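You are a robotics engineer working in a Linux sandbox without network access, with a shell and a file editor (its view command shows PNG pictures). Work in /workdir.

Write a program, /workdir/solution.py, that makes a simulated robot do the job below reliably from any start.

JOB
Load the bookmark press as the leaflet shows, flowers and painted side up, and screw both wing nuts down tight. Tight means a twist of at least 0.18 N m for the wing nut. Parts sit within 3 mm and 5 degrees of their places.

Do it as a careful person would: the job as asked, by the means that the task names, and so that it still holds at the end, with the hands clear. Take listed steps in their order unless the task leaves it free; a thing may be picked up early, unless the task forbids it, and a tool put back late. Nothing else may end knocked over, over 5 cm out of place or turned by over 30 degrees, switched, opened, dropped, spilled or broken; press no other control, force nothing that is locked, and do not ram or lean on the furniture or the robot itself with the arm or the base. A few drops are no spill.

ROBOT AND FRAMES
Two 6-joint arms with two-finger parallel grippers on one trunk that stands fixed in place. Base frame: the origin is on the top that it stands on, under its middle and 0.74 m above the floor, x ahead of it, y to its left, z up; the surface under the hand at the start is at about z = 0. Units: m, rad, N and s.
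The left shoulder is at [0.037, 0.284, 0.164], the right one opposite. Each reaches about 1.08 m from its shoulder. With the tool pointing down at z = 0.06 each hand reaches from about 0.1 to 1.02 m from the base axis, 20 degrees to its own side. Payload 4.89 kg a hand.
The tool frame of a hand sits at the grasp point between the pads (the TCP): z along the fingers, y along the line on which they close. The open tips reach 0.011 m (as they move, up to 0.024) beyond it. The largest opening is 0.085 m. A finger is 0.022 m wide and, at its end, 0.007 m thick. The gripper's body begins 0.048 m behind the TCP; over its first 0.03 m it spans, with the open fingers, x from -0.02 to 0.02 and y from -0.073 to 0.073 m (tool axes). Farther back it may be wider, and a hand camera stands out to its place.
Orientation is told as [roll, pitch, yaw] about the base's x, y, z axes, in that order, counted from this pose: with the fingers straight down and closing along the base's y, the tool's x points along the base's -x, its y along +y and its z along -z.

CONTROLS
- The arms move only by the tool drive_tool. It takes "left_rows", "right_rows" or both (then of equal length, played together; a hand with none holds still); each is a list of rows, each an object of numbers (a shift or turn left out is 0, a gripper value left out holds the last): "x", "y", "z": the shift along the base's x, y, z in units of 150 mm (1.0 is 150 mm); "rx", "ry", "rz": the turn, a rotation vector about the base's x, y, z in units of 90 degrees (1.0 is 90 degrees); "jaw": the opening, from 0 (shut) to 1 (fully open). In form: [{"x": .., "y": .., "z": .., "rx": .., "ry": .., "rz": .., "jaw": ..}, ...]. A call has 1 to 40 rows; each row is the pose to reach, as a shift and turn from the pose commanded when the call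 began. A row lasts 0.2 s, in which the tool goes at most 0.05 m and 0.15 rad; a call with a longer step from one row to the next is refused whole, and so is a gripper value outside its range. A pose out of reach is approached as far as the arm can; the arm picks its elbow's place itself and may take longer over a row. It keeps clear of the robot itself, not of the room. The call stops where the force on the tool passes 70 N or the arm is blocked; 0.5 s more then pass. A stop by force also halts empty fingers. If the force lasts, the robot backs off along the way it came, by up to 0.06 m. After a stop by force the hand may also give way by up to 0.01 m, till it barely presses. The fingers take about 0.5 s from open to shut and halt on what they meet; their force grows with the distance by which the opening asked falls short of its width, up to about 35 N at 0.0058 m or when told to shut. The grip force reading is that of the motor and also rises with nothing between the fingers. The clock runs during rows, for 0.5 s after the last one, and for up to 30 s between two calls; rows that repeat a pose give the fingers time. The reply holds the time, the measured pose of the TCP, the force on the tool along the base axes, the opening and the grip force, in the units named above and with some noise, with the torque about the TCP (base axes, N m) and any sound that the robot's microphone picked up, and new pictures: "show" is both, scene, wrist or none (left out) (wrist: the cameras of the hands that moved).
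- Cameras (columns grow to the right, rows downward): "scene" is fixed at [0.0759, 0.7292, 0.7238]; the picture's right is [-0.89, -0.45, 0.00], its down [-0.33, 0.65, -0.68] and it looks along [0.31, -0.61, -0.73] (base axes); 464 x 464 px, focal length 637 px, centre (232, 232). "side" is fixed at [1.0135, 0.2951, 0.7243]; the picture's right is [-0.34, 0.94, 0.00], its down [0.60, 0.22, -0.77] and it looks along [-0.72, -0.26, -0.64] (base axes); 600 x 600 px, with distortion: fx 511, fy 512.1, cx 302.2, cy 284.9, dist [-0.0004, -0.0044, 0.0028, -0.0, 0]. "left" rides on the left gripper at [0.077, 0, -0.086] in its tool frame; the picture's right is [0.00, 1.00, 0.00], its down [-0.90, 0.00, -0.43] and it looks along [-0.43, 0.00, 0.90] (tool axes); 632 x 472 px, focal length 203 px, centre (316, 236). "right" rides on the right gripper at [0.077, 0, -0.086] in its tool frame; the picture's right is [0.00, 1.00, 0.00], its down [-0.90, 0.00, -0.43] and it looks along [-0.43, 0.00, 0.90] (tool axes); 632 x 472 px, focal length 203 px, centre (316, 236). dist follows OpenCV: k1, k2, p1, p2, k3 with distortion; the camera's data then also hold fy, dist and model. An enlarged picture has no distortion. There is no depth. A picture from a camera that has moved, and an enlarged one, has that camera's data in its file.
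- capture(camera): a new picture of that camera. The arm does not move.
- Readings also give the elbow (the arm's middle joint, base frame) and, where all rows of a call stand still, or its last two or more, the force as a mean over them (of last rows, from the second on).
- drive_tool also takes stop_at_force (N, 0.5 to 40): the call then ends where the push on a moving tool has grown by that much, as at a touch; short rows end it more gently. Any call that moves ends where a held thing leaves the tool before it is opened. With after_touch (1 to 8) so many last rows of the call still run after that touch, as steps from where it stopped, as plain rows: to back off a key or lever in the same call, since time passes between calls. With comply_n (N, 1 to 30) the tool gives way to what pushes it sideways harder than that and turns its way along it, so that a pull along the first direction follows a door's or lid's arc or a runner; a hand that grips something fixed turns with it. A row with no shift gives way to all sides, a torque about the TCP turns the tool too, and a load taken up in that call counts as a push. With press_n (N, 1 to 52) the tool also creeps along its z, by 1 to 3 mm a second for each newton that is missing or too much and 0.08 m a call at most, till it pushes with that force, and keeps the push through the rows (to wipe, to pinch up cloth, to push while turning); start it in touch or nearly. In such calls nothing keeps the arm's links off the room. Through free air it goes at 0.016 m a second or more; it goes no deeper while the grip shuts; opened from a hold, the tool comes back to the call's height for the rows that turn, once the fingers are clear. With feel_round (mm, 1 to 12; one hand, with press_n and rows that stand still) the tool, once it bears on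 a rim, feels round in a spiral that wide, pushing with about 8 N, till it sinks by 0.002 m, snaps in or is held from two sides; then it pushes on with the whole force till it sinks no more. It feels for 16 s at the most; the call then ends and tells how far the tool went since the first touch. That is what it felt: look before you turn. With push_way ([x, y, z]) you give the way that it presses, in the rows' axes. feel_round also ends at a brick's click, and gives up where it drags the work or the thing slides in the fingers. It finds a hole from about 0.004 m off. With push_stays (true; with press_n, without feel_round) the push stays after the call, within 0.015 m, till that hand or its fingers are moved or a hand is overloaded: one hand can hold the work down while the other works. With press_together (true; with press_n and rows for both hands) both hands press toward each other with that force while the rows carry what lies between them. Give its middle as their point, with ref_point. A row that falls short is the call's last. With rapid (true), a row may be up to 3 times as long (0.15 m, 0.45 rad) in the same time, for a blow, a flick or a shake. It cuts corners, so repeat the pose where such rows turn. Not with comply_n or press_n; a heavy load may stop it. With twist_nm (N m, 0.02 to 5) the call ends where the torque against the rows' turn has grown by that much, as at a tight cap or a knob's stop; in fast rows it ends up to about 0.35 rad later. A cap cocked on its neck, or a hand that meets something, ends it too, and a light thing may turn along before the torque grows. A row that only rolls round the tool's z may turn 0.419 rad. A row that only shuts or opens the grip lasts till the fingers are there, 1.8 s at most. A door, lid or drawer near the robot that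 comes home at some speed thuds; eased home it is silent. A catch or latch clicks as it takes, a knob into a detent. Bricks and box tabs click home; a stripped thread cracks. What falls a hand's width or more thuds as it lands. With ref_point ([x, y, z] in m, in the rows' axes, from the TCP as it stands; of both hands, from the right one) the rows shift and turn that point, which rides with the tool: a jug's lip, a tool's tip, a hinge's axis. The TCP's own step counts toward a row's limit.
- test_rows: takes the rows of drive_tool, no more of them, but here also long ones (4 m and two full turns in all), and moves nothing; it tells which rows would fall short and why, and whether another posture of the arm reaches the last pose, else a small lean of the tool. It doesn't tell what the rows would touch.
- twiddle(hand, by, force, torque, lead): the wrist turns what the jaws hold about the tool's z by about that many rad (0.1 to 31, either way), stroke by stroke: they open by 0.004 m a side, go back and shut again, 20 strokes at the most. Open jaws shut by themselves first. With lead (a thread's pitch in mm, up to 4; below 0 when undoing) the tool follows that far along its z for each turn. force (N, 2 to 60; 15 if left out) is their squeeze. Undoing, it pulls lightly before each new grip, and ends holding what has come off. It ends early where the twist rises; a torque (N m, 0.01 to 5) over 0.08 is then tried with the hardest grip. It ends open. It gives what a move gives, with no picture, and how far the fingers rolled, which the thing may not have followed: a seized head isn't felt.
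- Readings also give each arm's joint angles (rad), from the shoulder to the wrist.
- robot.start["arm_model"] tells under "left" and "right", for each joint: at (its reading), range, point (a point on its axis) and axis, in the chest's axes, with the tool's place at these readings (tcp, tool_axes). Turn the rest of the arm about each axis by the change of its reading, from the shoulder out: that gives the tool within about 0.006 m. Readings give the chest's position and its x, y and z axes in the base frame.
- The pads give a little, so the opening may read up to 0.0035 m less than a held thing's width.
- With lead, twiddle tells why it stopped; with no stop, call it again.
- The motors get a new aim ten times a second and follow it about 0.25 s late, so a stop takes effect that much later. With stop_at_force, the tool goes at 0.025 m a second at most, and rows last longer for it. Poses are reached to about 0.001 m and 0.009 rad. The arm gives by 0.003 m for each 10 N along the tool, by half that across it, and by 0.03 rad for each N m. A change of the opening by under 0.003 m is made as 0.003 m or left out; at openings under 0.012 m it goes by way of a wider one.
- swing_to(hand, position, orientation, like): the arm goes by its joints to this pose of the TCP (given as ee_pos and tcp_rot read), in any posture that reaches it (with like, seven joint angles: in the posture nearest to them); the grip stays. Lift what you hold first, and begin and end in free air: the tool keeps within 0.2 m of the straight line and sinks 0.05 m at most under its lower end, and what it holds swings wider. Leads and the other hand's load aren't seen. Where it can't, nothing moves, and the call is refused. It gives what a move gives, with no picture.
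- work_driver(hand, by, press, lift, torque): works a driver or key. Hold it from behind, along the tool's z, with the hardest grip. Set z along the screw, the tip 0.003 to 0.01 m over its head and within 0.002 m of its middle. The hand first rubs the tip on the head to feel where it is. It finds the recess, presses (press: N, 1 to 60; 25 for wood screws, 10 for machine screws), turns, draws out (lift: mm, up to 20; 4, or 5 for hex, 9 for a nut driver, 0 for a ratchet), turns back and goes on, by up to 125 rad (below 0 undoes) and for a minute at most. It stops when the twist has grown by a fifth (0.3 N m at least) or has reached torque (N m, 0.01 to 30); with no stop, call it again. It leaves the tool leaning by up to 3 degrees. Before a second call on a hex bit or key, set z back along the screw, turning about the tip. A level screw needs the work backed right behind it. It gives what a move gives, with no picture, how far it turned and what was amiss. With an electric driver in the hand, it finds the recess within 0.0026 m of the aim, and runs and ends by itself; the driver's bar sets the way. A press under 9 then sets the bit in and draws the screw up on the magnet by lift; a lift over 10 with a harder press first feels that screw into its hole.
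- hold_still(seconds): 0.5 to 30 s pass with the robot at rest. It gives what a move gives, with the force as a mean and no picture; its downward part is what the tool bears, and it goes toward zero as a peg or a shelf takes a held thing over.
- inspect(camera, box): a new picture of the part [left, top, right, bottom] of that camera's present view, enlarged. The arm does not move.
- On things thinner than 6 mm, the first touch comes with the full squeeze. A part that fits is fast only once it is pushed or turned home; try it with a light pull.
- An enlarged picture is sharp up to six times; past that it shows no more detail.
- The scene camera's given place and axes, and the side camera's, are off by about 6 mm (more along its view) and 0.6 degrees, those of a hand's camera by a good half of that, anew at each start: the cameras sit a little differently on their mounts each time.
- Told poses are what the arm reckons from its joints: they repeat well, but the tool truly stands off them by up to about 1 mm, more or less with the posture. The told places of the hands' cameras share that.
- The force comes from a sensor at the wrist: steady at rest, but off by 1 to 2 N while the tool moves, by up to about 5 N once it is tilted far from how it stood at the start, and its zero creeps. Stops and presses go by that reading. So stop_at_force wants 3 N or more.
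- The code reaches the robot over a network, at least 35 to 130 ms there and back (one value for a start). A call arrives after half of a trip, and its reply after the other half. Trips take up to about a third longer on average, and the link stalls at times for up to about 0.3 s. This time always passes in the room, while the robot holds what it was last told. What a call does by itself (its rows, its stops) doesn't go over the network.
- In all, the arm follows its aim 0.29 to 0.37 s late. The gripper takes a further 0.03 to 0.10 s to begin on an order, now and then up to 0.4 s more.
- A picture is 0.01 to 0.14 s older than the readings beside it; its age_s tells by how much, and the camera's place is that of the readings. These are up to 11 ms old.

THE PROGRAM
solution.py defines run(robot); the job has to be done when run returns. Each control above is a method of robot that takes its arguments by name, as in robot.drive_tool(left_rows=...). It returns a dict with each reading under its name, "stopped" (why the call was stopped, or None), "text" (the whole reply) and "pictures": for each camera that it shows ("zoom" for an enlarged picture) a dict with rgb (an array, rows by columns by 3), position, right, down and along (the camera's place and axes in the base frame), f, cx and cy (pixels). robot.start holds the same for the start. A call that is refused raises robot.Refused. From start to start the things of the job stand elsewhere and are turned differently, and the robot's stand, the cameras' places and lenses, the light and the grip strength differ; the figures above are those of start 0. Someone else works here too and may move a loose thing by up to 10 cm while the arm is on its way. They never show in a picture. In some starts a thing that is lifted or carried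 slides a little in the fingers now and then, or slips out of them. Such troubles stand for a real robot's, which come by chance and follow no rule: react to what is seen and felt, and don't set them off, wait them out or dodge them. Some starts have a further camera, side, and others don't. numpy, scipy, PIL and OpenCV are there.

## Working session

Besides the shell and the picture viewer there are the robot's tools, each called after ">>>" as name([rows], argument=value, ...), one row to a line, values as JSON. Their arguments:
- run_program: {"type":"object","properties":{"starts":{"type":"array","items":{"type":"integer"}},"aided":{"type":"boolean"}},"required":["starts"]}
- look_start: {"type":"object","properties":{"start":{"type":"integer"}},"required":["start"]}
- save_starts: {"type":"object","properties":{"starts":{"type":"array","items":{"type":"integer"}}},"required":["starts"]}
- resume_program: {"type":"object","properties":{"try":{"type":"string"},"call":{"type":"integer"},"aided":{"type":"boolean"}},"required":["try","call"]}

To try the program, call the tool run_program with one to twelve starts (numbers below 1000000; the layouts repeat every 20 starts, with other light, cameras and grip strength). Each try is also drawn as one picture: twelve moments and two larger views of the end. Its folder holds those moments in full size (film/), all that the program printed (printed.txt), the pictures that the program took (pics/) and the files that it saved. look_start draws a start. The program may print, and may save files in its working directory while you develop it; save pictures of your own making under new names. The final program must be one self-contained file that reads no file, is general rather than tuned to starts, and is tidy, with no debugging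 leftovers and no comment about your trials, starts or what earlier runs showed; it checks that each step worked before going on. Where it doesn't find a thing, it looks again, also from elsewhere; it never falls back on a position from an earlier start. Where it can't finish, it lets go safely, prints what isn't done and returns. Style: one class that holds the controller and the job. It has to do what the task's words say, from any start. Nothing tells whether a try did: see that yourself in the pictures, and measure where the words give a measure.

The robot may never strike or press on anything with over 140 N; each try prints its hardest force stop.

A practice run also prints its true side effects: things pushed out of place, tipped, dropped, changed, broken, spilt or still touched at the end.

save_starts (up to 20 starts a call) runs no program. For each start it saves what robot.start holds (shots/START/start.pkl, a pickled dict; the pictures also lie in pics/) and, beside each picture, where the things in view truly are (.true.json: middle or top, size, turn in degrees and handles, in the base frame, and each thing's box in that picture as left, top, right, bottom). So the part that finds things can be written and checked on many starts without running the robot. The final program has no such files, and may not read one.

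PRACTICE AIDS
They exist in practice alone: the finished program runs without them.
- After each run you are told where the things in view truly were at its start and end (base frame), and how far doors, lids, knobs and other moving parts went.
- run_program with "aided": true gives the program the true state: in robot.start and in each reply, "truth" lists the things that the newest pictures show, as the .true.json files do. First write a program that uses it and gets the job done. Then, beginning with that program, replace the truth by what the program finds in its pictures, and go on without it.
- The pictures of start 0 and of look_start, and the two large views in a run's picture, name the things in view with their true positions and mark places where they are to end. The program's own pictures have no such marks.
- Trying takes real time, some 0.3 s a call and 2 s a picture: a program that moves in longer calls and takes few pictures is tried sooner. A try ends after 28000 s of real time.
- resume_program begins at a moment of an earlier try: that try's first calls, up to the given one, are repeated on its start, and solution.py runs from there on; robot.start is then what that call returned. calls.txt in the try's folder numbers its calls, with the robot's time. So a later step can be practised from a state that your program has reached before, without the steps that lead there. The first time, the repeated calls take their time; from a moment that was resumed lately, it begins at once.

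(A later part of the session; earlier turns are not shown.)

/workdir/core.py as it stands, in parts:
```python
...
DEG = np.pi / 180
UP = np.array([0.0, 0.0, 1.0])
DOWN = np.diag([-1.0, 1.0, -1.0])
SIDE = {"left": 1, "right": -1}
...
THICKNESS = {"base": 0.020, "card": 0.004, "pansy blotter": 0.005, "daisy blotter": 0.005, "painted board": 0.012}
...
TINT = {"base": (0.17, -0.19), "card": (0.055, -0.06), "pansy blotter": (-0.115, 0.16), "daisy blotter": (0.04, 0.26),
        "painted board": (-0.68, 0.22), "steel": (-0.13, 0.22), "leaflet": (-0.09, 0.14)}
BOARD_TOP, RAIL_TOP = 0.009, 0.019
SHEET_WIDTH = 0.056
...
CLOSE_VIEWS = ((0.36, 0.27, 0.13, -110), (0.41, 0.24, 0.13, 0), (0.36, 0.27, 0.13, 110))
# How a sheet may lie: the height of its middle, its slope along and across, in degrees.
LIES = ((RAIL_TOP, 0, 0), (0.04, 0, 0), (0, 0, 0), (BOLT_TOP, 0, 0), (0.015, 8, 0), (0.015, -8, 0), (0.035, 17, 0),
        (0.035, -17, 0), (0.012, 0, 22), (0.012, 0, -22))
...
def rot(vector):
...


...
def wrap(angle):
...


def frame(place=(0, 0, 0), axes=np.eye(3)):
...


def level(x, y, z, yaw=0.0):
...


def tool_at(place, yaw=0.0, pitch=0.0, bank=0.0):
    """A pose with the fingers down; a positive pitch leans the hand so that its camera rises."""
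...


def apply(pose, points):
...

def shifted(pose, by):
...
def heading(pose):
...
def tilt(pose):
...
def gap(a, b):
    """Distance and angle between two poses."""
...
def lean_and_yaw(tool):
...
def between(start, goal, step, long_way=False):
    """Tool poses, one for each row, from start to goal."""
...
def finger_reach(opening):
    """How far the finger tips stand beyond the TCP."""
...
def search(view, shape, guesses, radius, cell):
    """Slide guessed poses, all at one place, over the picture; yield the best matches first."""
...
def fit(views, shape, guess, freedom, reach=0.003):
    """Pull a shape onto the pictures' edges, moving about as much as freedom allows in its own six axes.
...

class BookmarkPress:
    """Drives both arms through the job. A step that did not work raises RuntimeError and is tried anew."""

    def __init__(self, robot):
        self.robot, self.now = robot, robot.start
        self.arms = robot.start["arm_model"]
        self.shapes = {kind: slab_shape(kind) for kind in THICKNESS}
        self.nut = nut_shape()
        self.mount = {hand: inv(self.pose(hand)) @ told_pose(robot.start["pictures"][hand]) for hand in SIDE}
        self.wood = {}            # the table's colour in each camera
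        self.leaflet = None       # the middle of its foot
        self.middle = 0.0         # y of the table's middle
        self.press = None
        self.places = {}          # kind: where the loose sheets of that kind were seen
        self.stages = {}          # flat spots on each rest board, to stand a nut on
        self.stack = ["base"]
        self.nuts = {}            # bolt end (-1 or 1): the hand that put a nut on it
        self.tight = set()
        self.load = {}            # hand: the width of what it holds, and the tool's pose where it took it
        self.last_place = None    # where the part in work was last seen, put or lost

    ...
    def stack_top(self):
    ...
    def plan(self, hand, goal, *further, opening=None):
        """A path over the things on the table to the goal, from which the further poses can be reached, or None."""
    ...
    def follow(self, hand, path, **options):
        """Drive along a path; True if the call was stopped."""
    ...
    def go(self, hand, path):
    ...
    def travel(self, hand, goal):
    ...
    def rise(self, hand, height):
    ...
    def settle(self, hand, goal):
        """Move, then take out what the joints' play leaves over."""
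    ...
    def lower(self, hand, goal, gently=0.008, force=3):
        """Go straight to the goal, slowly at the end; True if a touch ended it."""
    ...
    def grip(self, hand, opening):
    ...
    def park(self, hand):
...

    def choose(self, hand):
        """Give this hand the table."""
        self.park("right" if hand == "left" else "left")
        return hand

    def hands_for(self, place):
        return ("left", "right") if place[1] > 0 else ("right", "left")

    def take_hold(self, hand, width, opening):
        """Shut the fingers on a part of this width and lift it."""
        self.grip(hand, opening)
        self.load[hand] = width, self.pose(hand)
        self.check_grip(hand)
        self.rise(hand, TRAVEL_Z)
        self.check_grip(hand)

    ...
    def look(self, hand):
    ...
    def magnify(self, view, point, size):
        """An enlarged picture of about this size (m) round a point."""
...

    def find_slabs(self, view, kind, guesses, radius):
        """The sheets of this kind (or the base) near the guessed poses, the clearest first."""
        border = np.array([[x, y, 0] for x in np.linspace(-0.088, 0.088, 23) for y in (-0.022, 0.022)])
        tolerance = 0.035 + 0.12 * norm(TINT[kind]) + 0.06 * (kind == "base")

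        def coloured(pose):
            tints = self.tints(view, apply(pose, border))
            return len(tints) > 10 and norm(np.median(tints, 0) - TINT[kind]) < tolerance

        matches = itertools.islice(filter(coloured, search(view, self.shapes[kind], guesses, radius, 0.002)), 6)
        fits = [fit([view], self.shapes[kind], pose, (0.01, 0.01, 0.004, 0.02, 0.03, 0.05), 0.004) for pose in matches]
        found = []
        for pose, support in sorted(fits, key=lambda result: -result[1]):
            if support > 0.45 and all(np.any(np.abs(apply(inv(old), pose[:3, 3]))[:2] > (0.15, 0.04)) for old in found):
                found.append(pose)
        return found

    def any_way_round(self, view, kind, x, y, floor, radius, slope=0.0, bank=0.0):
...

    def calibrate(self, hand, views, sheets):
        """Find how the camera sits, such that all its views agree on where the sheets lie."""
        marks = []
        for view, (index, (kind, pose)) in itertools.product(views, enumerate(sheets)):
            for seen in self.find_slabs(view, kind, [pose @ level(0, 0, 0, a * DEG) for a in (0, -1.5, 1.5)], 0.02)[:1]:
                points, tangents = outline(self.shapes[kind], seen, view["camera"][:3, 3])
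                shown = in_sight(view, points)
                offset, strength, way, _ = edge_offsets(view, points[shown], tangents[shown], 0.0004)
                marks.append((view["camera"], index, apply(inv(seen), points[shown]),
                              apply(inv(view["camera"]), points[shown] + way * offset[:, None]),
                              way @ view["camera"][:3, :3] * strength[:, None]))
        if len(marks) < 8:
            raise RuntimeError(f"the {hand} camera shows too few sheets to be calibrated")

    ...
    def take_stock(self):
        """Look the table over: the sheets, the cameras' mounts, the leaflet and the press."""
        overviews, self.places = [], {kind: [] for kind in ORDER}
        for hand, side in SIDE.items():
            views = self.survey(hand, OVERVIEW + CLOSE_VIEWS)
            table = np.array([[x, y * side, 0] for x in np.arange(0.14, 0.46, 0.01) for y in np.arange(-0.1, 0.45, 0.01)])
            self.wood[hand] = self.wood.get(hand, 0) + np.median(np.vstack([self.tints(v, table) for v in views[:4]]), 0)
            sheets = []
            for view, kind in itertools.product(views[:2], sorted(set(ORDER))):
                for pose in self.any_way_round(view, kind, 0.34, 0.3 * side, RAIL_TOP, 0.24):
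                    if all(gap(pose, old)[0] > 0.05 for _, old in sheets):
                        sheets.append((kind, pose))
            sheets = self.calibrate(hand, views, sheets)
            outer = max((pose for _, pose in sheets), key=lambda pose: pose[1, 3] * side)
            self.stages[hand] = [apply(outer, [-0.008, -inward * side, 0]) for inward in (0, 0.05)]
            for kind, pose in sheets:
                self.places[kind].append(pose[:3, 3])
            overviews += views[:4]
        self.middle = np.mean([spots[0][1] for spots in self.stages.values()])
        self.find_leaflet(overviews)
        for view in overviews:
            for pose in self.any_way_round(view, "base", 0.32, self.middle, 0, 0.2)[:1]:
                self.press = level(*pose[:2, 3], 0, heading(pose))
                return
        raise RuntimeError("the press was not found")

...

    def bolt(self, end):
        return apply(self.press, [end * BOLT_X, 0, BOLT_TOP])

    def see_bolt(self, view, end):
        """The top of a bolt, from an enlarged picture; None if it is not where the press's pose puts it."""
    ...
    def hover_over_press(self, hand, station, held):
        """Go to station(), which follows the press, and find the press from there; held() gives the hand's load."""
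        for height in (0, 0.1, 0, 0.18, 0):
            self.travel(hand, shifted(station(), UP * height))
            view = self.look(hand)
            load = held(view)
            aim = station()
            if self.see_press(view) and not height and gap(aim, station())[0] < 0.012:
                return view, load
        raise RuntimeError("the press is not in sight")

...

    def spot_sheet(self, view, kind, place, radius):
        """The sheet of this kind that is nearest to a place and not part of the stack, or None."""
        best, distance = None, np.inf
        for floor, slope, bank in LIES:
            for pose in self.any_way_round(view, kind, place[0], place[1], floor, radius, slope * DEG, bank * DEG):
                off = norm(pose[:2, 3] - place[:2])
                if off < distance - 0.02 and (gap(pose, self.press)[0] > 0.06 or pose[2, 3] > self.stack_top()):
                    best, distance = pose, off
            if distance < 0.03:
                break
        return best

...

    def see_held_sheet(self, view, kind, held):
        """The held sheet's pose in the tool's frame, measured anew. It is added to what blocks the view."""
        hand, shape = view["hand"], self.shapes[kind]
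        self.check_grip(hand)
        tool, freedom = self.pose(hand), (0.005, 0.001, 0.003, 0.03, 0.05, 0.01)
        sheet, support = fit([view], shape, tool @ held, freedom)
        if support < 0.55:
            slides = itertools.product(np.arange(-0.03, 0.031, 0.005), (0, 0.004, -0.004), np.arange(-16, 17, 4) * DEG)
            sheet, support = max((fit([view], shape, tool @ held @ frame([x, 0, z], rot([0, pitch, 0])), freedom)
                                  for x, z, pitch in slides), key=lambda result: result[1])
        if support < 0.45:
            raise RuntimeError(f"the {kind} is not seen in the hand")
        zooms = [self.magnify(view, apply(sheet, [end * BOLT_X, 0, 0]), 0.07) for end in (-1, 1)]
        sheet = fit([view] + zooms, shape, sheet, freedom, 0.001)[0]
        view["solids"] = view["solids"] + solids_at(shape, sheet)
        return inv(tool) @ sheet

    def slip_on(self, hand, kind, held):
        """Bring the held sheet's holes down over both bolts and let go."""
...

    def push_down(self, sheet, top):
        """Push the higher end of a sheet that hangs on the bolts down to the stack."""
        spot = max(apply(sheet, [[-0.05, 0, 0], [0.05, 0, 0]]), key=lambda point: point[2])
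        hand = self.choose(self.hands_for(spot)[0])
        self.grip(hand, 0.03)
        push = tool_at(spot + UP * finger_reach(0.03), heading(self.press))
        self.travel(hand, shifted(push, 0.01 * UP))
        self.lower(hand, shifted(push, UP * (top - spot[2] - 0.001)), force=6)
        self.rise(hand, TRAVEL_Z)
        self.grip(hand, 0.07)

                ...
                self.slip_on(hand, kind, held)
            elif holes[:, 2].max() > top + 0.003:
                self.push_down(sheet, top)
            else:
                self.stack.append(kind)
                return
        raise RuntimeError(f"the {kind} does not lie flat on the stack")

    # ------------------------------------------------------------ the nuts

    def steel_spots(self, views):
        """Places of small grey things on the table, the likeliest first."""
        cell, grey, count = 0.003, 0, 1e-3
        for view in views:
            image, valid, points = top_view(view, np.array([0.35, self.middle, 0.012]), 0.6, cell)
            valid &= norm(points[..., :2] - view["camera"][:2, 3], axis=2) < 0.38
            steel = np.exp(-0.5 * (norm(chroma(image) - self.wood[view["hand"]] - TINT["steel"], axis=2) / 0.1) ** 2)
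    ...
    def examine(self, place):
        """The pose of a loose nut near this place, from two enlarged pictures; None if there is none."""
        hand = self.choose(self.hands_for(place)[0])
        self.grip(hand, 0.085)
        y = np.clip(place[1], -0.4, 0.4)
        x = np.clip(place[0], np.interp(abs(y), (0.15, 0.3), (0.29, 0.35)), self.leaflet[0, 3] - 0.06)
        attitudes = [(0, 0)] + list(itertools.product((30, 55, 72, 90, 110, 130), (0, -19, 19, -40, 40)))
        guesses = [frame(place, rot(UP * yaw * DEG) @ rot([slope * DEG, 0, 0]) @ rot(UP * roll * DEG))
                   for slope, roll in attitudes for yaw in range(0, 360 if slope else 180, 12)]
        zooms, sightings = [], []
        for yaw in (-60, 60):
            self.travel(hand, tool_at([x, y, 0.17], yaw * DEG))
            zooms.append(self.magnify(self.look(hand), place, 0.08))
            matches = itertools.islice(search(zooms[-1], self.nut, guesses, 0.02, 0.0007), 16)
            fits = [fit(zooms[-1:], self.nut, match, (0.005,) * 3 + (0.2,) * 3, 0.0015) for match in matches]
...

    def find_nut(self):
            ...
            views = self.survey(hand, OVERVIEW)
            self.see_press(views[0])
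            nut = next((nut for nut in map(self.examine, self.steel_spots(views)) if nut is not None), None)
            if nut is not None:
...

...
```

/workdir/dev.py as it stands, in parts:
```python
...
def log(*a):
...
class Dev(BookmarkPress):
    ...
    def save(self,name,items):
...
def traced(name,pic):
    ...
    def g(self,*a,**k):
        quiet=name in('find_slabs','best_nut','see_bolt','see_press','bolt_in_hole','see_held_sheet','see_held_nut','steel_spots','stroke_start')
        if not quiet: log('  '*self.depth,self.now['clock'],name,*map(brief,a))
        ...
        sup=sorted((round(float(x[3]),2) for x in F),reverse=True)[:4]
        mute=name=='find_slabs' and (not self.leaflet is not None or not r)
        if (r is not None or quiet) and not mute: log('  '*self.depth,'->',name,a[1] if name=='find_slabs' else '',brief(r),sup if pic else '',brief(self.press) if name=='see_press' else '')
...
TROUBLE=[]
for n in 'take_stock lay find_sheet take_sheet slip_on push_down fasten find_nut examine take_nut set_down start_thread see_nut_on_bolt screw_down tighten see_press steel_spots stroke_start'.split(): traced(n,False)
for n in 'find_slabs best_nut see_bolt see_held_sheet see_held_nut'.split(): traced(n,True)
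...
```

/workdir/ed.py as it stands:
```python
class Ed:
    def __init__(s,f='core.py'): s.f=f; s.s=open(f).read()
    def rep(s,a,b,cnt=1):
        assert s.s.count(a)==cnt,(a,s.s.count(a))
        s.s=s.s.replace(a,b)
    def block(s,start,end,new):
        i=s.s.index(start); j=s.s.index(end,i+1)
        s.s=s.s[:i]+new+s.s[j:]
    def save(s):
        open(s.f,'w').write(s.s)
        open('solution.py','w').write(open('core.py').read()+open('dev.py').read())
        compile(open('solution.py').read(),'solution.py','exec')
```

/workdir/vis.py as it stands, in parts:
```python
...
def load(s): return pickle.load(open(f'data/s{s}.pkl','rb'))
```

```bash
cd /workdir; cat > t8.py <<'E'
import pickle,numpy as np,sys,time
from multiprocessing import Pool
from core import *
class R: pass
def cases():
    for s in (1,3,4,5,6,7,8,9,10,12):
        for i,e in enumerate(pickle.load(open(f'data/drops/{s}.pkl','rb'))):
            if e['how'] in('way','turn'): yield s,i,e
def setup(s,e):
    r=R(); r.start=pickle.load(open(f'shots/{s}/start.pkl','rb')); b=BookmarkPress(r)
    b.wood=e['wood']; b.press=e['press']; b.stack=e['stack']
    views=[dict(v,image=cv2.GaussianBlur(v['image'].astype(np.float32),(0,0),0.6)) for v in e['views']]
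    nm={'card':'corrugated card','painted board':'painted press board'}.get(e['kind'],e['kind'])
    T=sorted([t for t in e['truth'] if t['name']==nm],key=lambda t:norm(np.array(t['centre'])[:2]-e['place'][:2]))
    return b,views,T
def err(pose,kind,t):
    c=apply(pose,[0,0,-THICKNESS[kind]/2])
    return norm(c-t['centre'])*1000,abs(wrap(2*(heading(pose)-t['yaw']*DEG))/2/DEG),abs(tilt(pose)/DEG-t['tilt'])
def good(pose,kind,t):
    a=err(pose,kind,t); return a[0]<3 and a[1]<2.5 and a[2]<4
def job(c):
    s,i,e=c; b,views,T=setup(s,e); kind=e['kind']; t0=time.process_time(); two=[views[0],views[2]]
    H=[]
    for k,(floor,slope,bank) in enumerate(LIES):
        for v in two:
            for p in b.any_way_round(v,kind,*e['place'][:2],floor,0.1,slope*DEG,bank*DEG):
                H.append(fit(two,b.shapes[kind],p,(0.01,0.01,0.01,0.2,0.1,0.05),0.004)+(k,))
    g=[h for h in H if good(h[0],kind,T[0])]; bad=[h for h in H if not any(good(h[0],kind,t) for t in T)]
    bb=max(bad,key=lambda h:h[1],default=None)
    return f"{s} {i} {kind[:4]} z{T[0]['centre'][2]*1000:.0f} t{T[0]['tilt']} good {max([h[1] for h in g],default=0):.2f} {sorted({h[2] for h in g})} bad {bb[1] if bb else 0:.2f} {np.round(err(bb[0],kind,T[0])) if bb else ''} {time.process_time()-t0:.1f}s"
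if __name__=='__main__':
    with Pool(2) as p:
        for l in p.imap(job,cases()): print(l)
E
OMP_NUM_THREADS=1 OPENBLAS_NUM_THREADS=1 python3 t8.py
```

```text
1 0 card z21 t0 good 0.66 [0, 5] bad 0.44 [6. 1. 4.] 2.7s
1 1 pans z12 t21 good 0.78 [9] bad 0.52 [11.  0. 19.] 2.9s
1 2 card z7 t6 good 0.73 [2, 8] bad 0.47 [3. 2. 1.] 2.8s
1 3 dais z24 t4 good 0.78 [0, 5] bad 0.45 [4. 0. 2.] 3.0s
1 4 card z27 t12 good 0.53 [0] bad 0.36 [34.  1. 11.] 3.1s
3 3 dais z22 t0 good 0.83 [0, 5] bad 0.63 [1. 0. 8.] 3.1s
3 4 card z31 t20 good 0.00 [] bad 0.44 [ 7.  0. 16.] 3.2s
4 3 dais z22 t0 good 0.80 [0, 4, 5] bad 0.59 [1. 0. 9.] 3.2s
4 4 card z21 t0 good 0.60 [0, 5] bad 0.43 [5. 0. 4.] 3.1s
4 5 pain z17 t25 good 0.75 [8] bad 0.00  3.3s
5 3 dais z22 t0 good 0.86 [0, 4, 5, 8, 9] bad 0.41 [16.  0. 15.] 3.3s
5 4 card z28 t12 good 0.57 [0] bad 0.41 [30.  1. 11.] 3.0s
6 0 card z15 t27 good 0.64 [9] bad 0.42 [13.  0. 20.] 3.2s
6 1 pans z26 t0 good 0.74 [0, 5] bad 0.48 [3. 0. 3.] 2.9s
6 2 card z21 t0 good 0.74 [0, 5] bad 0.59 [1. 0. 8.] 2.9s
6 3 dais z22 t0 good 0.85 [0, 5] bad 0.56 [3. 0. 4.] 3.1s
6 4 pain z24 t11 good 0.78 [4] bad 0.46 [2. 0. 7.] 3.0s
7 0 card z21 t0 good 0.73 [0, 5] bad 0.58 [1. 0. 9.] 2.8s
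7 2 card z21 t0 good 0.71 [0, 5] bad 0.47 [ 2.  0. 13.] 3.1s
7 3 dais z26 t0 good 0.82 [0, 5] bad 0.60 [ 2.  0. 10.] 2.9s
7 4 card z33 t0 good 0.66 [1] bad 0.46 [10.  1.  5.] 2.7s
8 2 card z12 t13 good 0.68 [5, 8] bad 0.42 [10.  0. 10.] 2.9s
8 3 dais z22 t0 good 0.80 [0, 5] bad 0.58 [1. 0. 9.] 3.0s
8 4 card z33 t0 good 0.63 [1] bad 0.39 [13.  1.  9.] 2.9s
9 0 card z21 t0 good 0.72 [0, 5] bad 0.54 [1. 0. 7.] 2.8s
9 1 pans z29 t5 good 0.81 [0] bad 0.50 [4. 0. 2.] 2.9s
9 2 card z18 t11 good 0.75 [0, 4, 5, 8] bad 0.47 [12.  0.  5.] 2.8s
9 3 dais z22 t0 good 0.83 [0, 5] bad 0.57 [ 2.  0. 13.] 3.2s
10 1 pans z22 t0 good 0.78 [0, 5] bad 0.50 [15.  0. 29.] 2.9s
10 2 card z19 t19 good 0.58 [9] bad 0.44 [ 2.  0. 14.] 2.8s
10 3 dais z22 t0 good 0.70 [0] bad 0.48 [3. 0. 3.] 2.8s
10 4 card z28 t12 good 0.52 [0] bad 0.40 [35.  0. 11.] 3.0s
12 3 dais z22 t0 good 0.78 [0, 4, 5, 9] bad 0.43 [11.  0. 21.] 3.0s
12 4 card z17 t34 good 0.00 [] bad 0.55 [121.  86.  32.] 2.8s
```

```bash
cd /workdir; python3 - <<'E'
from ed import Ed
e=Ed()
e.block('''    def find_slabs(self''','''    def calibrate(''','''    def find_slabs(self, views, kind, guesses, radius, freedom):
        """(pose, support) of the sheets of this kind, or the base, near the guessed poses; the clearest first."""
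        border = np.array([[x, y, 0] for x in np.linspace(-0.088, 0.088, 23) for y in (-0.022, 0.022)])
        shape, tolerance, found = self.shapes[kind], 0.035 + 0.12 * norm(TINT[kind]) + 0.06 * (kind == "base"), []

        def coloured(pose):
            tints = self.tints(view, apply(pose, border))
            return len(tints) > 10 and norm(np.median(tints, 0) - TINT[kind]) < tolerance

        for view in views:
            for match in itertools.islice(filter(coloured, search(view, shape, guesses, radius, 0.002)), 6):
                result = fit([view], shape, match, freedom, 0.004)
                found.append(fit(views, shape, result[0], freedom, 0.004) if views[1:] and result[1] > 0.35 else result)
        return distinct([(pose, support) for pose, support in found if support > 0.48])

    def any_way_round(self, views, kind, middle, radius, freedom, slope=0.0, bank=0.0):
        lean = frame(axes=rot([0, slope, 0]) @ rot([bank, 0, 0]))
        return self.find_slabs(views, kind, [level(*middle, yaw * DEG) @ lean for yaw in range(-87, 91, 3)], radius, freedom)

    def look_twice(self, place):
        """Yield two views of a place, from either side of it."""
        hand = self.choose(self.hands_for(place)[0])
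        self.grip(hand, 0.085)
        y = np.clip(place[1], -0.4, 0.4)
        x = np.clip(place[0], np.interp(abs(y), (0.15, 0.3), (0.29, 0.35)), self.leaflet[0, 3] - 0.06)
        for yaw in sorted((-55 * DEG, 55 * DEG), key=lambda yaw: abs(yaw - lean_and_yaw(self.pose(hand))[1])):
            self.travel(hand, tool_at([x, y, 0.17], yaw))
            yield self.look(hand)

''')
e.rep('''class BookmarkPress:''','''def distinct(sheets):
    """Of (pose, support) pairs, the best one for each sheet."""
    kept = []
    for pose, support in sorted(sheets, key=lambda sheet: -sheet[1]):
        if all(np.any(np.abs(apply(inv(old), pose[:3, 3]))[:2] > (0.15, 0.04)) for old, _ in kept):
            kept.append((pose, support))
    return kept


class BookmarkPress:''')
e.block('''# How a sheet may lie''','''

# -----''','''# How a sheet may lie: the height of its middle, and its slope along and across in degrees.
LIES = [(z, 0, 0) for z in (0.025, 0.005, 0.045, 0.068)] + [
    (z, sign * along, sign * across) for z, along, across in
    ((0.016, 0, 22), (0.032, 0, 18), (0.018, 8, 0), (0.038, 17, 0), (0.02, 0, 38), (0.035, 0, 38), (0.025, 10, 18),
     (0.025, 10, -18), (0.045, 28, 0)) for sign in (-1, 1)]
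# How far a fit may move a sheet (x, y, z, and about them) that lies at a known height, about so, or anyhow.
FLAT = (0.01, 0.01, 1e-5, 1e-4, 1e-4, 0.05)
STEADY = (0.01, 0.01, 0.004, 0.02, 0.03, 0.05)
LOOSE = (0.01, 0.01, 0.01, 0.2, 0.1, 0.05)
''')
e.rep('''            for seen in self.find_slabs(view, kind, [pose @ level(0, 0, 0, a * DEG) for a in (0, -1.5, 1.5)], 0.02)[:1]:
''','''            guesses = [pose @ level(0, 0, 0, yaw * DEG) for yaw in (0, -1.5, 1.5)]
            for seen, _ in self.find_slabs([view], kind, guesses, 0.02, STEADY)[:1]:
''')
e.rep('''                for pose in self.any_way_round(view, kind, 0.34, 0.3 * side, RAIL_TOP, 0.24):
                    if all(gap(pose, old)[0] > 0.05 for _, old in sheets):
''','''                middle = 0.34, 0.3 * side, RAIL_TOP + THICKNESS[kind]
                for pose, support in self.any_way_round([view], kind, middle, 0.24, STEADY):
                    if support > 0.57 and all(gap(pose, old)[0] > 0.05 for _, old in sheets):
''')
e.block('''        for view in overviews:
            for pose in self.any_way_round(view, "base"''','''    def bolt(self''','''        if not any(self.see_press(view, (0.32, self.middle), 0.2) for view in overviews):
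            raise RuntimeError("the press was not found")

    def see_press(self, view, place, radius):
        """Find the press by its top layer; False if this view does not show it."""
        for pose, _ in self.any_way_round([view], self.stack[-1], (*place, self.stack_top()), radius, FLAT)[:1]:
            yaw = 0 if self.press is None else heading(self.press)
            self.press = level(*pose[:2, 3], 0, yaw + wrap(2 * (heading(pose) - yaw)) / 2)
            return True
        return False

''')
e.rep('''            if self.see_press(view) and not height and gap(aim, station())[0] < 0.012:''',
'''            seen = any(self.see_press(view, self.press[:2, 3], radius) for radius in (0.01, 0.15))
            if seen and not height and gap(aim, station())[0] < 0.012:''')
e.block('''    def spot_sheet(self''','''    def see_held_sheet(''','''    def spot_sheet(self, views, kind, place, radius):
        """The pose of the sheet of this kind that is nearest to a place, however it lies; None if there is none."""
        found = []
        for z, slope, bank in LIES:
            found = distinct(found + self.any_way_round(views, kind, (*place[:2], z), radius, LOOSE, slope * DEG, bank * DEG))
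            if any(support > 0.62 and norm(pose[:2, 3] - place[:2]) < 0.05 for pose, support in found):
                break
        return min(found, key=lambda sheet: norm(sheet[0][:2, 3] - place[:2]) - 0.3 * sheet[1], default=[None])[0]

    def find_sheet(self, kind):
        """The pose of the sheet in work, looked for where it was last and then all over the table."""
        around = [np.array([0.35, self.middle + y, 0]) for y in (0, 0.3, -0.3)]
        for place in around if self.last_place is None else [self.last_place] + around:
            sheet = self.spot_sheet(list(self.look_twice(place)), kind, place, 0.16)
            if sheet is not None:
                self.last_place = sheet[:3, 3]
                return sheet
        raise RuntimeError(f"the {kind} was not found")

    def drag(self, hand, sheet, way):
        """Draw a sheet a little way along with the finger tips, off or away from what it lies against."""
        self.rise(hand, sheet[2, 3] + 0.06)
        self.grip(hand, 0.012)
        touch = tool_at(apply(sheet, [0, 0, 0]) + 0.012 * way + UP * finger_reach(0.012), heading(sheet) + np.pi / 2)
        self.travel(hand, shifted(touch, 0.015 * UP))
        self.lower(hand, shifted(touch, -0.02 * UP), 0.025)
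        self.follow(hand, between(self.pose(hand), shifted(self.pose(hand), 0.035 * way), 0.002), press_n=5)

    def take_sheet(self, kind, sheet):
        """Pinch a sheet by its long edges and lift it. Returns the hand and the sheet's pose in the tool's frame."""
        def grasp(short=0.0):
            on_rails = abs(sheet[2, 3] - THICKNESS[kind] - RAIL_TOP) < 0.002 and tilt(sheet) < 0.03
            depth = THICKNESS[kind] + (0.0026 if on_rails else -0.0003)
            return sheet @ frame([0.008, 0, finger_reach(SHEET_WIDTH) - depth + short], DOWN)

        def look_again():
            for pose, _ in self.find_slabs([self.look(hand)], kind, [sheet], 0.008, STEADY)[:1]:
                return pose if tilt(pose) > 0.03 else level(*pose[:3, 3], heading(pose))
            raise RuntimeError(f"the {kind} is no longer where it was")

        for hand, turn in itertools.product(self.hands_for(sheet[:3, 3]), (0, np.pi)):
            sheet = sheet @ level(0, 0, 0, turn)
            self.grip(self.choose(hand), 0.066)
            path = self.plan(hand, grasp(0.05), grasp())
            if path:
                break
        else:
            raise RuntimeError(f"the {kind} is out of reach")
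        self.go(hand, path)
        sheet = look_again()
        self.settle(hand, grasp(0.02))
        moment = np.array(self.now[hand + "_moment"])
        self.lower(hand, grasp(), 0.008)
        if self.pose(hand)[2, 3] > grasp()[2, 3] + THICKNESS[kind] - 0.002:
            across, bank = level(0, 0, 0, heading(sheet))[:3, 1], sheet[2, 1]
            away = bank if abs(bank) > 0.1 else (self.now[hand + "_moment"] - moment) @ sheet[:3, 0]
            self.drag(hand, sheet, -np.sign(away) * across)
            raise RuntimeError(f"the fingers found no room beside the {kind}")
        held = inv(self.pose(hand)) @ sheet
        held[1, 3] = 0
        self.take_hold(hand, SHEET_WIDTH, SHEET_WIDTH - 0.007)
        return hand, held

''')
e.block('''    def push_down(self''','''    # ------------------------------------------------------------ the nuts''','''    def seated(self, kind):
        """Whether a sheet of this kind that was left at the press lies on the stack with the bolts through it."""
        if self.last_place is None or norm(self.last_place[:2] - self.press[:2, 3]) > 0.05:
            return False
        hand = self.choose(self.active)
        self.travel(hand, tool_at(apply(self.press, [0.04, 0, 0.15]), heading(self.press)))
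        view, seat = self.look(hand), shifted(self.press, UP * (self.stack_top() + THICKNESS[kind]))
        found = self.find_slabs([view], kind, [seat], 0.004, FLAT)
        return any(gap(pose, seat)[0] < 0.003 for pose, _ in found) and self.see_bolt(view, 1) is not None

    def lay(self, kind):
        if not self.seated(kind):
            hand, held = self.take_sheet(kind, self.find_sheet(kind))
            self.slip_on(hand, kind, held)
            if not self.seated(kind):
                raise RuntimeError(f"the {kind} does not lie on the stack")
        self.stack.append(kind)

''')
e.block('''    def choose(self''','''    def take_hold(''','''    def choose(self, hand):
        """Give this hand the table."""
        self.park("right" if hand == "left" else "left")
        self.active = hand
        return hand

    def hands_for(self, place):
        return sorted(SIDE, key=lambda hand: -SIDE[hand] * place[1] - 0.1 * (hand == self.active))

''')
e.rep('''        self.load = {} ''','''        self.active = "left"
        self.load = {} ''')
e.block('''        hand = self.choose(self.hands_for(place)[0])
        self.grip(hand, 0.085)
        y = np.clip(place[1], -0.4, 0.4)
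        x = np.clip(place[0], np.interp(abs(y), (0.15, 0.3), (0.29, 0.35)), self.leaflet[0, 3] - 0.06)
        attitudes''','''        attitudes =''','')
e.rep('''        for yaw in (-60, 60):
            self.travel(hand, tool_at([x, y, 0.17], yaw * DEG))
            zooms.append(self.magnify(self.look(hand), place, 0.08))
''','''        for view in self.look_twice(place):
            zooms.append(self.magnify(view, place, 0.08))
''')
e.rep("self.see_press(views[0])","self.see_press(views[0], self.press[:2, 3], 0.15)")
e.save()
d=Ed('dev.py')
d.rep("slip_on push_down","slip_on drag seated")
d.rep("mute=name=='find_slabs' and (not self.leaflet is not None or not r)","mute=name=='find_slabs' and (self.leaflet is None or not r or self.depth>2) or (name=='seated' and not r and not F)")
d.rep("'steel_spots','stroke_start')","'steel_spots','stroke_start','seated')")
d.save()
E
sed -n '/def examine/,/def find_nut/p' core.py | head -12
python3 - <<'E'
import re
s=open('/workdir/t8.py').read()
i=s.index("    H=[]"); j=s.index("if __name__")
s=s[:i]+'''    p=b.spot_sheet(two,kind,e['place'],0.16)
    ok=p is not None and good(p,kind,T[0])
    return f"{s}.{i}:{time.process_time()-t0:.0f}s"+('' if ok else f" BAD {kind} t{T[0]['tilt']} {np.round(err(p,kind,T[0])) if p is not None else None}")
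'''+s[j:].replace("print(l)","print(l,end='  ')")
open('/workdir/t8.py','w').write(s)
E
OMP_NUM_THREADS=1 OPENBLAS_NUM_THREADS=1 python3 t8.py
```

```text
    def examine(self, place):
        """The pose of a loose nut near this place, from two enlarged pictures; None if there is none."""
        attitudes = [(0, 0)] + list(itertools.product((30, 55, 72, 90, 110, 130), (0, -19, 19, -40, 40)))
        guesses = [frame(place, rot(UP * yaw * DEG) @ rot([slope * DEG, 0, 0]) @ rot(UP * roll * DEG))
                   for slope, roll in attitudes for yaw in range(0, 360 if slope else 180, 12)]
        zooms, sightings = [], []
        for view in self.look_twice(place):
            zooms.append(self.magnify(view, place, 0.08))
            matches = itertools.islice(search(zooms[-1], self.nut, guesses, 0.02, 0.0007), 16)
            fits = [fit(zooms[-1:], self.nut, match, (0.005,) * 3 + (0.2,) * 3, 0.0015) for match in matches]
            sightings.append([pose for pose, _ in sorted(fits, key=lambda result: -result[1])[:4]])
        starts, eyes = [], [zoom["camera"][:3, 3] for zoom in zooms]
1.0:0s  1.1:1s  1.2:1s  1.3:1s  1.4:1s  3.3:1s  3.4:4s  4.3:0s  4.4:11s  4.5:11s  5.3:0s  5.4:1s  6.0:3s  6.1:1s  6.2:0s  6.3:1s  6.4:3s  7.0:1s  7.2:1s  7.3:0s  7.4:0s  8.2:1s  8.3:1s  8.4:0s  9.0:0s  9.1:1s  9.2:1s  9.3:1s  10.1:1s  10.2:9s  10.3:1s  10.4:1s  12.3:1s  12.4:6s  
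```

>>> run_program(starts=[0,2,12], aided=true)

```text
start 0: the program ran to its end; ended at 570 s after 397 calls; force stops 0; side effects: none; picture: runs/023_start0/film.png
truly, at the start (base frame, m): bookmark press base middle [0.322, 0.044, 0.031], turned 18.0 degrees; corrugated card middle [0.337, 0.252, 0.021], turned -7.0 degrees; pansy blotter middle [0.345, -0.341, 0.022], turned -2.0 degrees; corrugated card middle [0.349, -0.257, 0.021], turned -2.0 degrees; daisy blotter middle [0.358, 0.419, 0.022], turned -7.0 degrees; corrugated card middle [0.348, 0.335, 0.021], turned -7.0 degrees; painted press board middle [0.352, -0.173, 0.025], turned -2.0 degrees; wing nut middle [0.48, 0.139, 0.007], turned -33.0 degrees; wing nut middle [0.472, -0.039, 0.007], turned -117.0 degrees; bookmark press leaflet middle [0.614, 0.014, 0.133], turned -91.0 degrees; blotter rest board middle [0.316, -0.256, 0.01], turned -92.0 degrees; card rest board middle [0.315, 0.34, 0.01], turned -97.0 degrees; brush washer plug middle [0.824, 0.2, 0.06], turned 90.0 degrees; bud vase middle [0.85, 0.0, 0.067], turned 0.0 degrees; lantern base middle [0.632, -0.36, -0.163], turned -90.0 degrees; paint tube middle [0.94, -0.07, 0.064], turned 80.0 degrees
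truly, at the end (base frame, m): bookmark press base middle [0.321, 0.044, 0.031], turned 18.0 degrees; corrugated card middle [0.321, 0.044, 0.031], turned 18.0 degrees; pansy blotter middle [0.321, 0.044, 0.026], turned 18.0 degrees; corrugated card middle [0.321, 0.043, 0.022], turned 18.0 degrees; daisy blotter middle [0.322, 0.044, 0.035], turned 18.0 degrees; corrugated card middle [0.312, 0.084, 0.023], turned 18.0 degrees; painted press board middle [0.352, -0.173, 0.025], turned -2.0 degrees; wing nut middle [0.48, 0.139, 0.007], turned -33.0 degrees; wing nut middle [0.472, -0.039, 0.007], turned -117.0 degrees; card rest board middle [0.315, 0.34, 0.01], turned -97.0 degrees
Stopped: the card was not found.
Not done: lay the card, lay the painted board, screw a wing nut tight, screw a wing nut tight.
115 lay: the card does not lie on the stack; 286 take_sheet: stopped in row 4 (left hand): the held thing left the tool; the commanded pose is now the measured one; 321 slip_on: stopped in row 15 (left hand): the held thing left the tool; the commanded pose is now the measured one; 367 take_sheet: the card is no longer where it was; 407 take_sheet: the card is no longer where it was; 474 find_sheet: the card was not found; 553 find_sheet: the card was not found

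start 2: the program ran to its end; ended at 274 s after 179 calls; force stops 0; side effects: none; picture: runs/023_start2/film.png
truly, at the start (base frame, m): bookmark press base middle [0.371, 0.034, 0.031], turned 104.0 degrees; corrugated card middle [0.349, 0.265, 0.021], turned -1.0 degrees; pansy blotter middle [0.388, -0.319, 0.022], turned 0.0 degrees; corrugated card middle [0.388, -0.235, 0.021], turned 0.0 degrees; daisy blotter middle [0.353, 0.433, 0.022], turned -1.0 degrees; corrugated card middle [0.351, 0.349, 0.021], turned -1.0 degrees; painted press board middle [0.388, -0.151, 0.025], turned 0.0 degrees; wing nut middle [0.396, 0.192, 0.007], turned -10.0 degrees; wing nut middle [0.193, -0.153, 0.007], turned -105.0 degrees; bookmark press leaflet middle [0.608, 0.044, 0.133], turned -90.0 degrees; blotter rest board middle [0.355, -0.235, 0.01], turned -90.0 degrees; brush washer plug middle [0.824, 0.2, 0.06], turned 90.0 degrees; pencil sharpener shavings tray middle [0.876, -0.21, 0.021], slid to 0.0 (shut 0.0, open 0.055); brush washer bowl middle [0.96, 0.202, 0.083], turned 90.0 degrees; bud vase middle [0.85, 0.0, 0.067], turned 0.0 degrees; pencil sharpener crank middle [0.937, -0.21, 0.119], turned to -0.0 degrees (shut 0.0, open 360.0)
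truly, at the end (base frame, m): bookmark press base middle [0.371, 0.034, 0.031], turned 104.0 degrees; corrugated card middle [0.349, 0.265, 0.021], turned -1.0 degrees; pansy blotter middle [0.388, -0.319, 0.022], turned 0.0 degrees; corrugated card middle [0.371, 0.034, 0.022], turned -76.0 degrees; daisy blotter middle [0.353, 0.433, 0.022], turned -1.0 degrees; corrugated card middle [0.351, 0.349, 0.021], turned -1.0 degrees; painted press board middle [0.388, -0.151, 0.025], turned 0.0 degrees; wing nut middle [0.396, 0.192, 0.007], turned -10.0 degrees; wing nut middle [0.193, -0.153, 0.007], turned -105.0 degrees; card rest board middle [0.318, 0.35, 0.01], turned -91.0 degrees
truly, parts that move: pencil sharpener shavings tray slides from 0 (shut) to 55 (open) mm: 0 at the start, 0 to 0 on the way, 0 at the end; pencil sharpener crank turns from 0 (shut) to 360 (open) degrees: -0 at the start, -0 to -0 on the way, -0 at the end
Stopped: the card is no longer where it was.
Not done: lay the card, lay the pansy blotter, lay the card, lay the daisy blotter, lay the card, lay the painted board, screw a wing nut tight, screw a wing nut tight.
119 lay: the card does not lie on the stack; 148 take_sheet: the card is no longer where it was; 178 take_sheet: the card is no longer where it was; 207 take_sheet: the card is no longer where it was; 236 take_sheet: the card is no longer where it was; 265 take_sheet: the card is no longer where it was

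start 12: the program ran to its end; ended at 1063 s after 906 calls; force stops 0; side effects: none; picture: runs/023_start12/film.png
truly, at the start (base frame, m): bookmark press base middle [0.363, 0.03, 0.031], turned -86.0 degrees; corrugated card middle [0.347, 0.245, 0.021], turned 12.0 degrees; pansy blotter middle [0.388, -0.319, 0.022], turned 0.0 degrees; corrugated card middle [0.388, -0.235, 0.021], turned 0.0 degrees; daisy blotter middle [0.312, 0.409, 0.022], turned 12.0 degrees; corrugated card middle [0.329, 0.327, 0.021], turned 12.0 degrees; painted press board middle [0.388, -0.151, 0.025], turned 0.0 degrees; wing nut middle [0.256, 0.118, 0.007], turned 113.0 degrees; wing nut middle [0.194, -0.157, 0.007], turned 83.0 degrees; bookmark press leaflet middle [0.609, 0.078, 0.133], turned -89.0 degrees; pencil sharpener crank middle [0.937, -0.21, 0.119], turned to -0.0 degrees (shut 0.0, open 360.0); blotter rest board middle [0.355, -0.235, 0.01], turned -90.0 degrees; bud vase middle [0.85, 0.0, 0.067], turned 0.0 degrees; brush washer bowl middle [0.96, 0.202, 0.083], turned 90.0 degrees; brush washer scrub mat middle [0.96, 0.2, 0.057], turned to -0.0 degrees (shut 0.0, open 360.0); paint tube middle [0.94, -0.01, 0.064], turned 90.0 degrees
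truly, at the end (base frame, m): bookmark press base middle [0.364, 0.031, 0.031], turned -86.0 degrees; corrugated card middle [0.364, 0.031, 0.04], turned -86.0 degrees; pansy blotter middle [0.364, 0.031, 0.026], turned -86.0 degrees; corrugated card middle [0.364, 0.03, 0.022], turned -86.0 degrees; daisy blotter middle [0.363, 0.03, 0.035], turned -86.0 degrees; corrugated card middle [0.364, 0.031, 0.031], turned -86.0 degrees; painted press board middle [0.364, 0.03, 0.048], turned -86.0 degrees; wing nut middle [0.358, 0.109, 0.068], turned -94.0 degrees; wing nut middle [0.369, -0.047, 0.068], turned 5.0 degrees
truly, parts that move: pencil sharpener crank turns from 0 (shut) to 360 (open) degrees: -0 at the start, -0 to -0 on the way, -0 at the end; brush washer scrub mat turns from 0 (shut) to 360 (open) degrees: -0 at the start, -0 to -0 on the way, -0 at the end
Stopped: the wing nut is out of reach.
Not done: screw a wing nut tight, screw a wing nut tight.
198 slip_on: the pansy blotter did not go onto the bolts; 593 screw_down: the fingers do not hold the wings; 618 screw_down: the fingers do not hold the wings; 628 tighten: the wing nut is not on its bolt; 772 tighten: the wing nut is not on its bolt; 941 find_nut: no loose wing nut was found; 1005 take_nut: the wing nut is out of reach; 1031 take_nut: the wing nut is no longer where it was; 1056 take_nut: the wing nut is out of reach
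```

```bash
cd /workdir; cat > lg.py <<'E'
import sys,re
f,a,b=sys.argv[1],float(sys.argv[2]),float(sys.argv[3]); w=int(sys.argv[4]) if len(sys.argv)>4 else 150
t=0
for l in open(f'runs/{f}/log.txt'):
    m=re.match(r'\s*(?:\. |!!! )?(\d+\.\d) ',l)
    if m: t=float(m.group(1))
    if a<=t<=b: print(l.rstrip().strip()[:w])
E
python3 lg.py 023_start2 112 150; echo; python3 lg.py 023_start12 150 175
```

```text
. 112.3 {'stop_at_force': 4}  [0.3737, 0.0268, 0.0712] -1.328 F [-0.1, -0.5, -0.3] Mz 0.02 w 0.0559 []
. 115.3 {'stop_at_force': 6}  [0.3733, 0.0259, 0.0418] -1.32 F [-0.3, 0.2, 0.0] Mz 0.02 w 0.0559 []
TRUTH corrugated card (0.371, 0.034, 0.028) -75.0 0
-> see_bolt  [0.3521 0.1096 0.063 ] [0.63, 0.63]
TRUTH corrugated card (0.371, 0.034, 0.022) -76.0 0
-> seated  False
!!! 118.8 lay the card does not lie on the stack
121.2 lay card
-> seated  False
122.7 find_sheet card
-> find_slabs card (([372.1 34.8 21.6 h-75.8 t2.0] 0.4907)) [0.53, 0.49, 0.44, 0.43]
-> find_slabs card (([372.4 33.5 22.1 h-75.3 t1.7] 0.4873)) [0.51, 0.49, 0.42, 0.36]
-> find_slabs card (([529.3 -49.5 27.5 h-82.1 t20.5] 0.4818)) [0.48, 0.48, 0.46, 0.4]
-> find_sheet  [372.1 34.8 21.6 h-75.8 t2.0]
130.3 take_sheet card [372.1 34.8 21.6 h-75.8 t2.0]
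!!! 148.1 take_sheet the card is no longer where it was

. 152.7 {'stop_at_force': 4} row 7 (right hand): F by as muc [0.3616, 0.0249, 0.0798] -1.492 F [0.0, 0.2, 1.4] Mz 0.01 w 0.056 []
-> see_held_sheet  [8.5 0.2 12.2 h-179.9 t179.5] [0.77, 0.73]
-> see_press  True  [363.9 29.8 0.0 h-86.0 t0.0]
-> see_bolt  [0.3574 0.1074 0.063 ] [0.61, 0.45, 0.29]
-> see_bolt  [ 0.3687 -0.0476  0.063 ] [0.61, 0.6, 0.42]
TRUTH pansy blotter (0.362, 0.03, 0.074) -86.0 0
-> see_bolt  [0.3558 0.1107 0.063 ] [0.42, 0.35, 0.3]
-> see_held_sheet  [8.6 0.2 12.2 h-179.9 t179.6] [0.8, 0.76]
. 167.7 {'stop_at_force': 4} row 7 (right hand): F by as muc [0.3618, 0.025, 0.0799] -1.498 F [-0.3, 0.1, 0.4] Mz -0.01 w 0.056 []
-> see_held_sheet  [8.5 0.2 12.2 h-179.9 t179.6] [0.77, 0.74]
-> see_press  True  [364.2 29.8 0.0 h-86.1 t0.0]
-> see_bolt  [0.3575 0.1075 0.063 ] [0.64, 0.4, 0.35]
-> see_bolt  [ 0.3688 -0.0475  0.063 ] [0.61, 0.6]
TRUTH pansy blotter (0.363, 0.03, 0.074) -85.0 0
-> see_bolt  [0.3552 0.1106 0.063 ] [0.41, 0.36, 0.28]
-> see_held_sheet  [8.6 0.2 12.2 h-179.9 t179.6] [0.8, 0.76]
```

```bash
cd /workdir; ls runs/023_start2/o0*| tail -12 | xargs -n1 basename | tr '\n' ' '; ls runs/023_start12/o0[12]* | xargs -n1 basename | tr '\n' ' '; ls runs/023_start2/pics/*.png | sed -n 28,36p | xargs -n1 basename | tr '\n' ' '; grep -n " 11[5-9]\.. s" runs/023_start2/calls.txt | tr '\n' ' '
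```

```text
o017_find_slabs.jpg o018_find_slabs.jpg o019_find_slabs.jpg o020_find_slabs.jpg o021_find_slabs.jpg o022_find_slabs.jpg o023_find_slabs.jpg o024_find_slabs.jpg o025_find_slabs.jpg o026_find_slabs.jpg o027_find_slabs.jpg o028_find_slabs.jpg o010_see_bolt.jpg o011_find_slabs.jpg o012_see_bolt.jpg o013_find_slabs.jpg o014_find_slabs.jpg o015_see_held_sheet.jpg o016_see_held_sheet.jpg o017_see_bolt.jpg o018_see_bolt.jpg o019_see_bolt.jpg o020_see_held_sheet.jpg o021_see_held_sheet.jpg o022_see_held_sheet.jpg o023_see_held_sheet.jpg o024_see_bolt.jpg o025_see_bolt.jpg o026_see_bolt.jpg o027_see_held_sheet.jpg o028_see_held_sheet.jpg o029_see_held_sheet.jpg 093_zoom.png 094_zoom.png 096_zoom.png 104_right.png 105_zoom.png 110_right.png 115_right.png 120_right.png 123_right.png 87:87 115.3 s drive_tool 88:88 115.4 s capture 89:89 115.5 s inspect 90:90 116.9 s drive_tool 91:91 117.0 s test_rows 92:92 118.8 s drive_tool 93:93 118.9 s capture 
```

```bash
cd /workdir; A=runs/023_start2; B=runs/023_start12; python3 mont.py v/a.png 3 380 $A/o013_find_slabs.jpg $A/pics/110_right.png $A/pics/115_right.png $B/o019_see_bolt.jpg $B/o026_see_bolt.jpg $B/o028_see_held_sheet.jpg; ls $A/*.jpg | xargs -n1 basename | sed -n 10,17p | tr '\n' ' '
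```

```text
o009_see_held_sheet.jpg o010_see_bolt.jpg o011_find_slabs.jpg o012_find_slabs.jpg o013_find_slabs.jpg o014_find_slabs.jpg o015_find_slabs.jpg o016_find_slabs.jpg 
```

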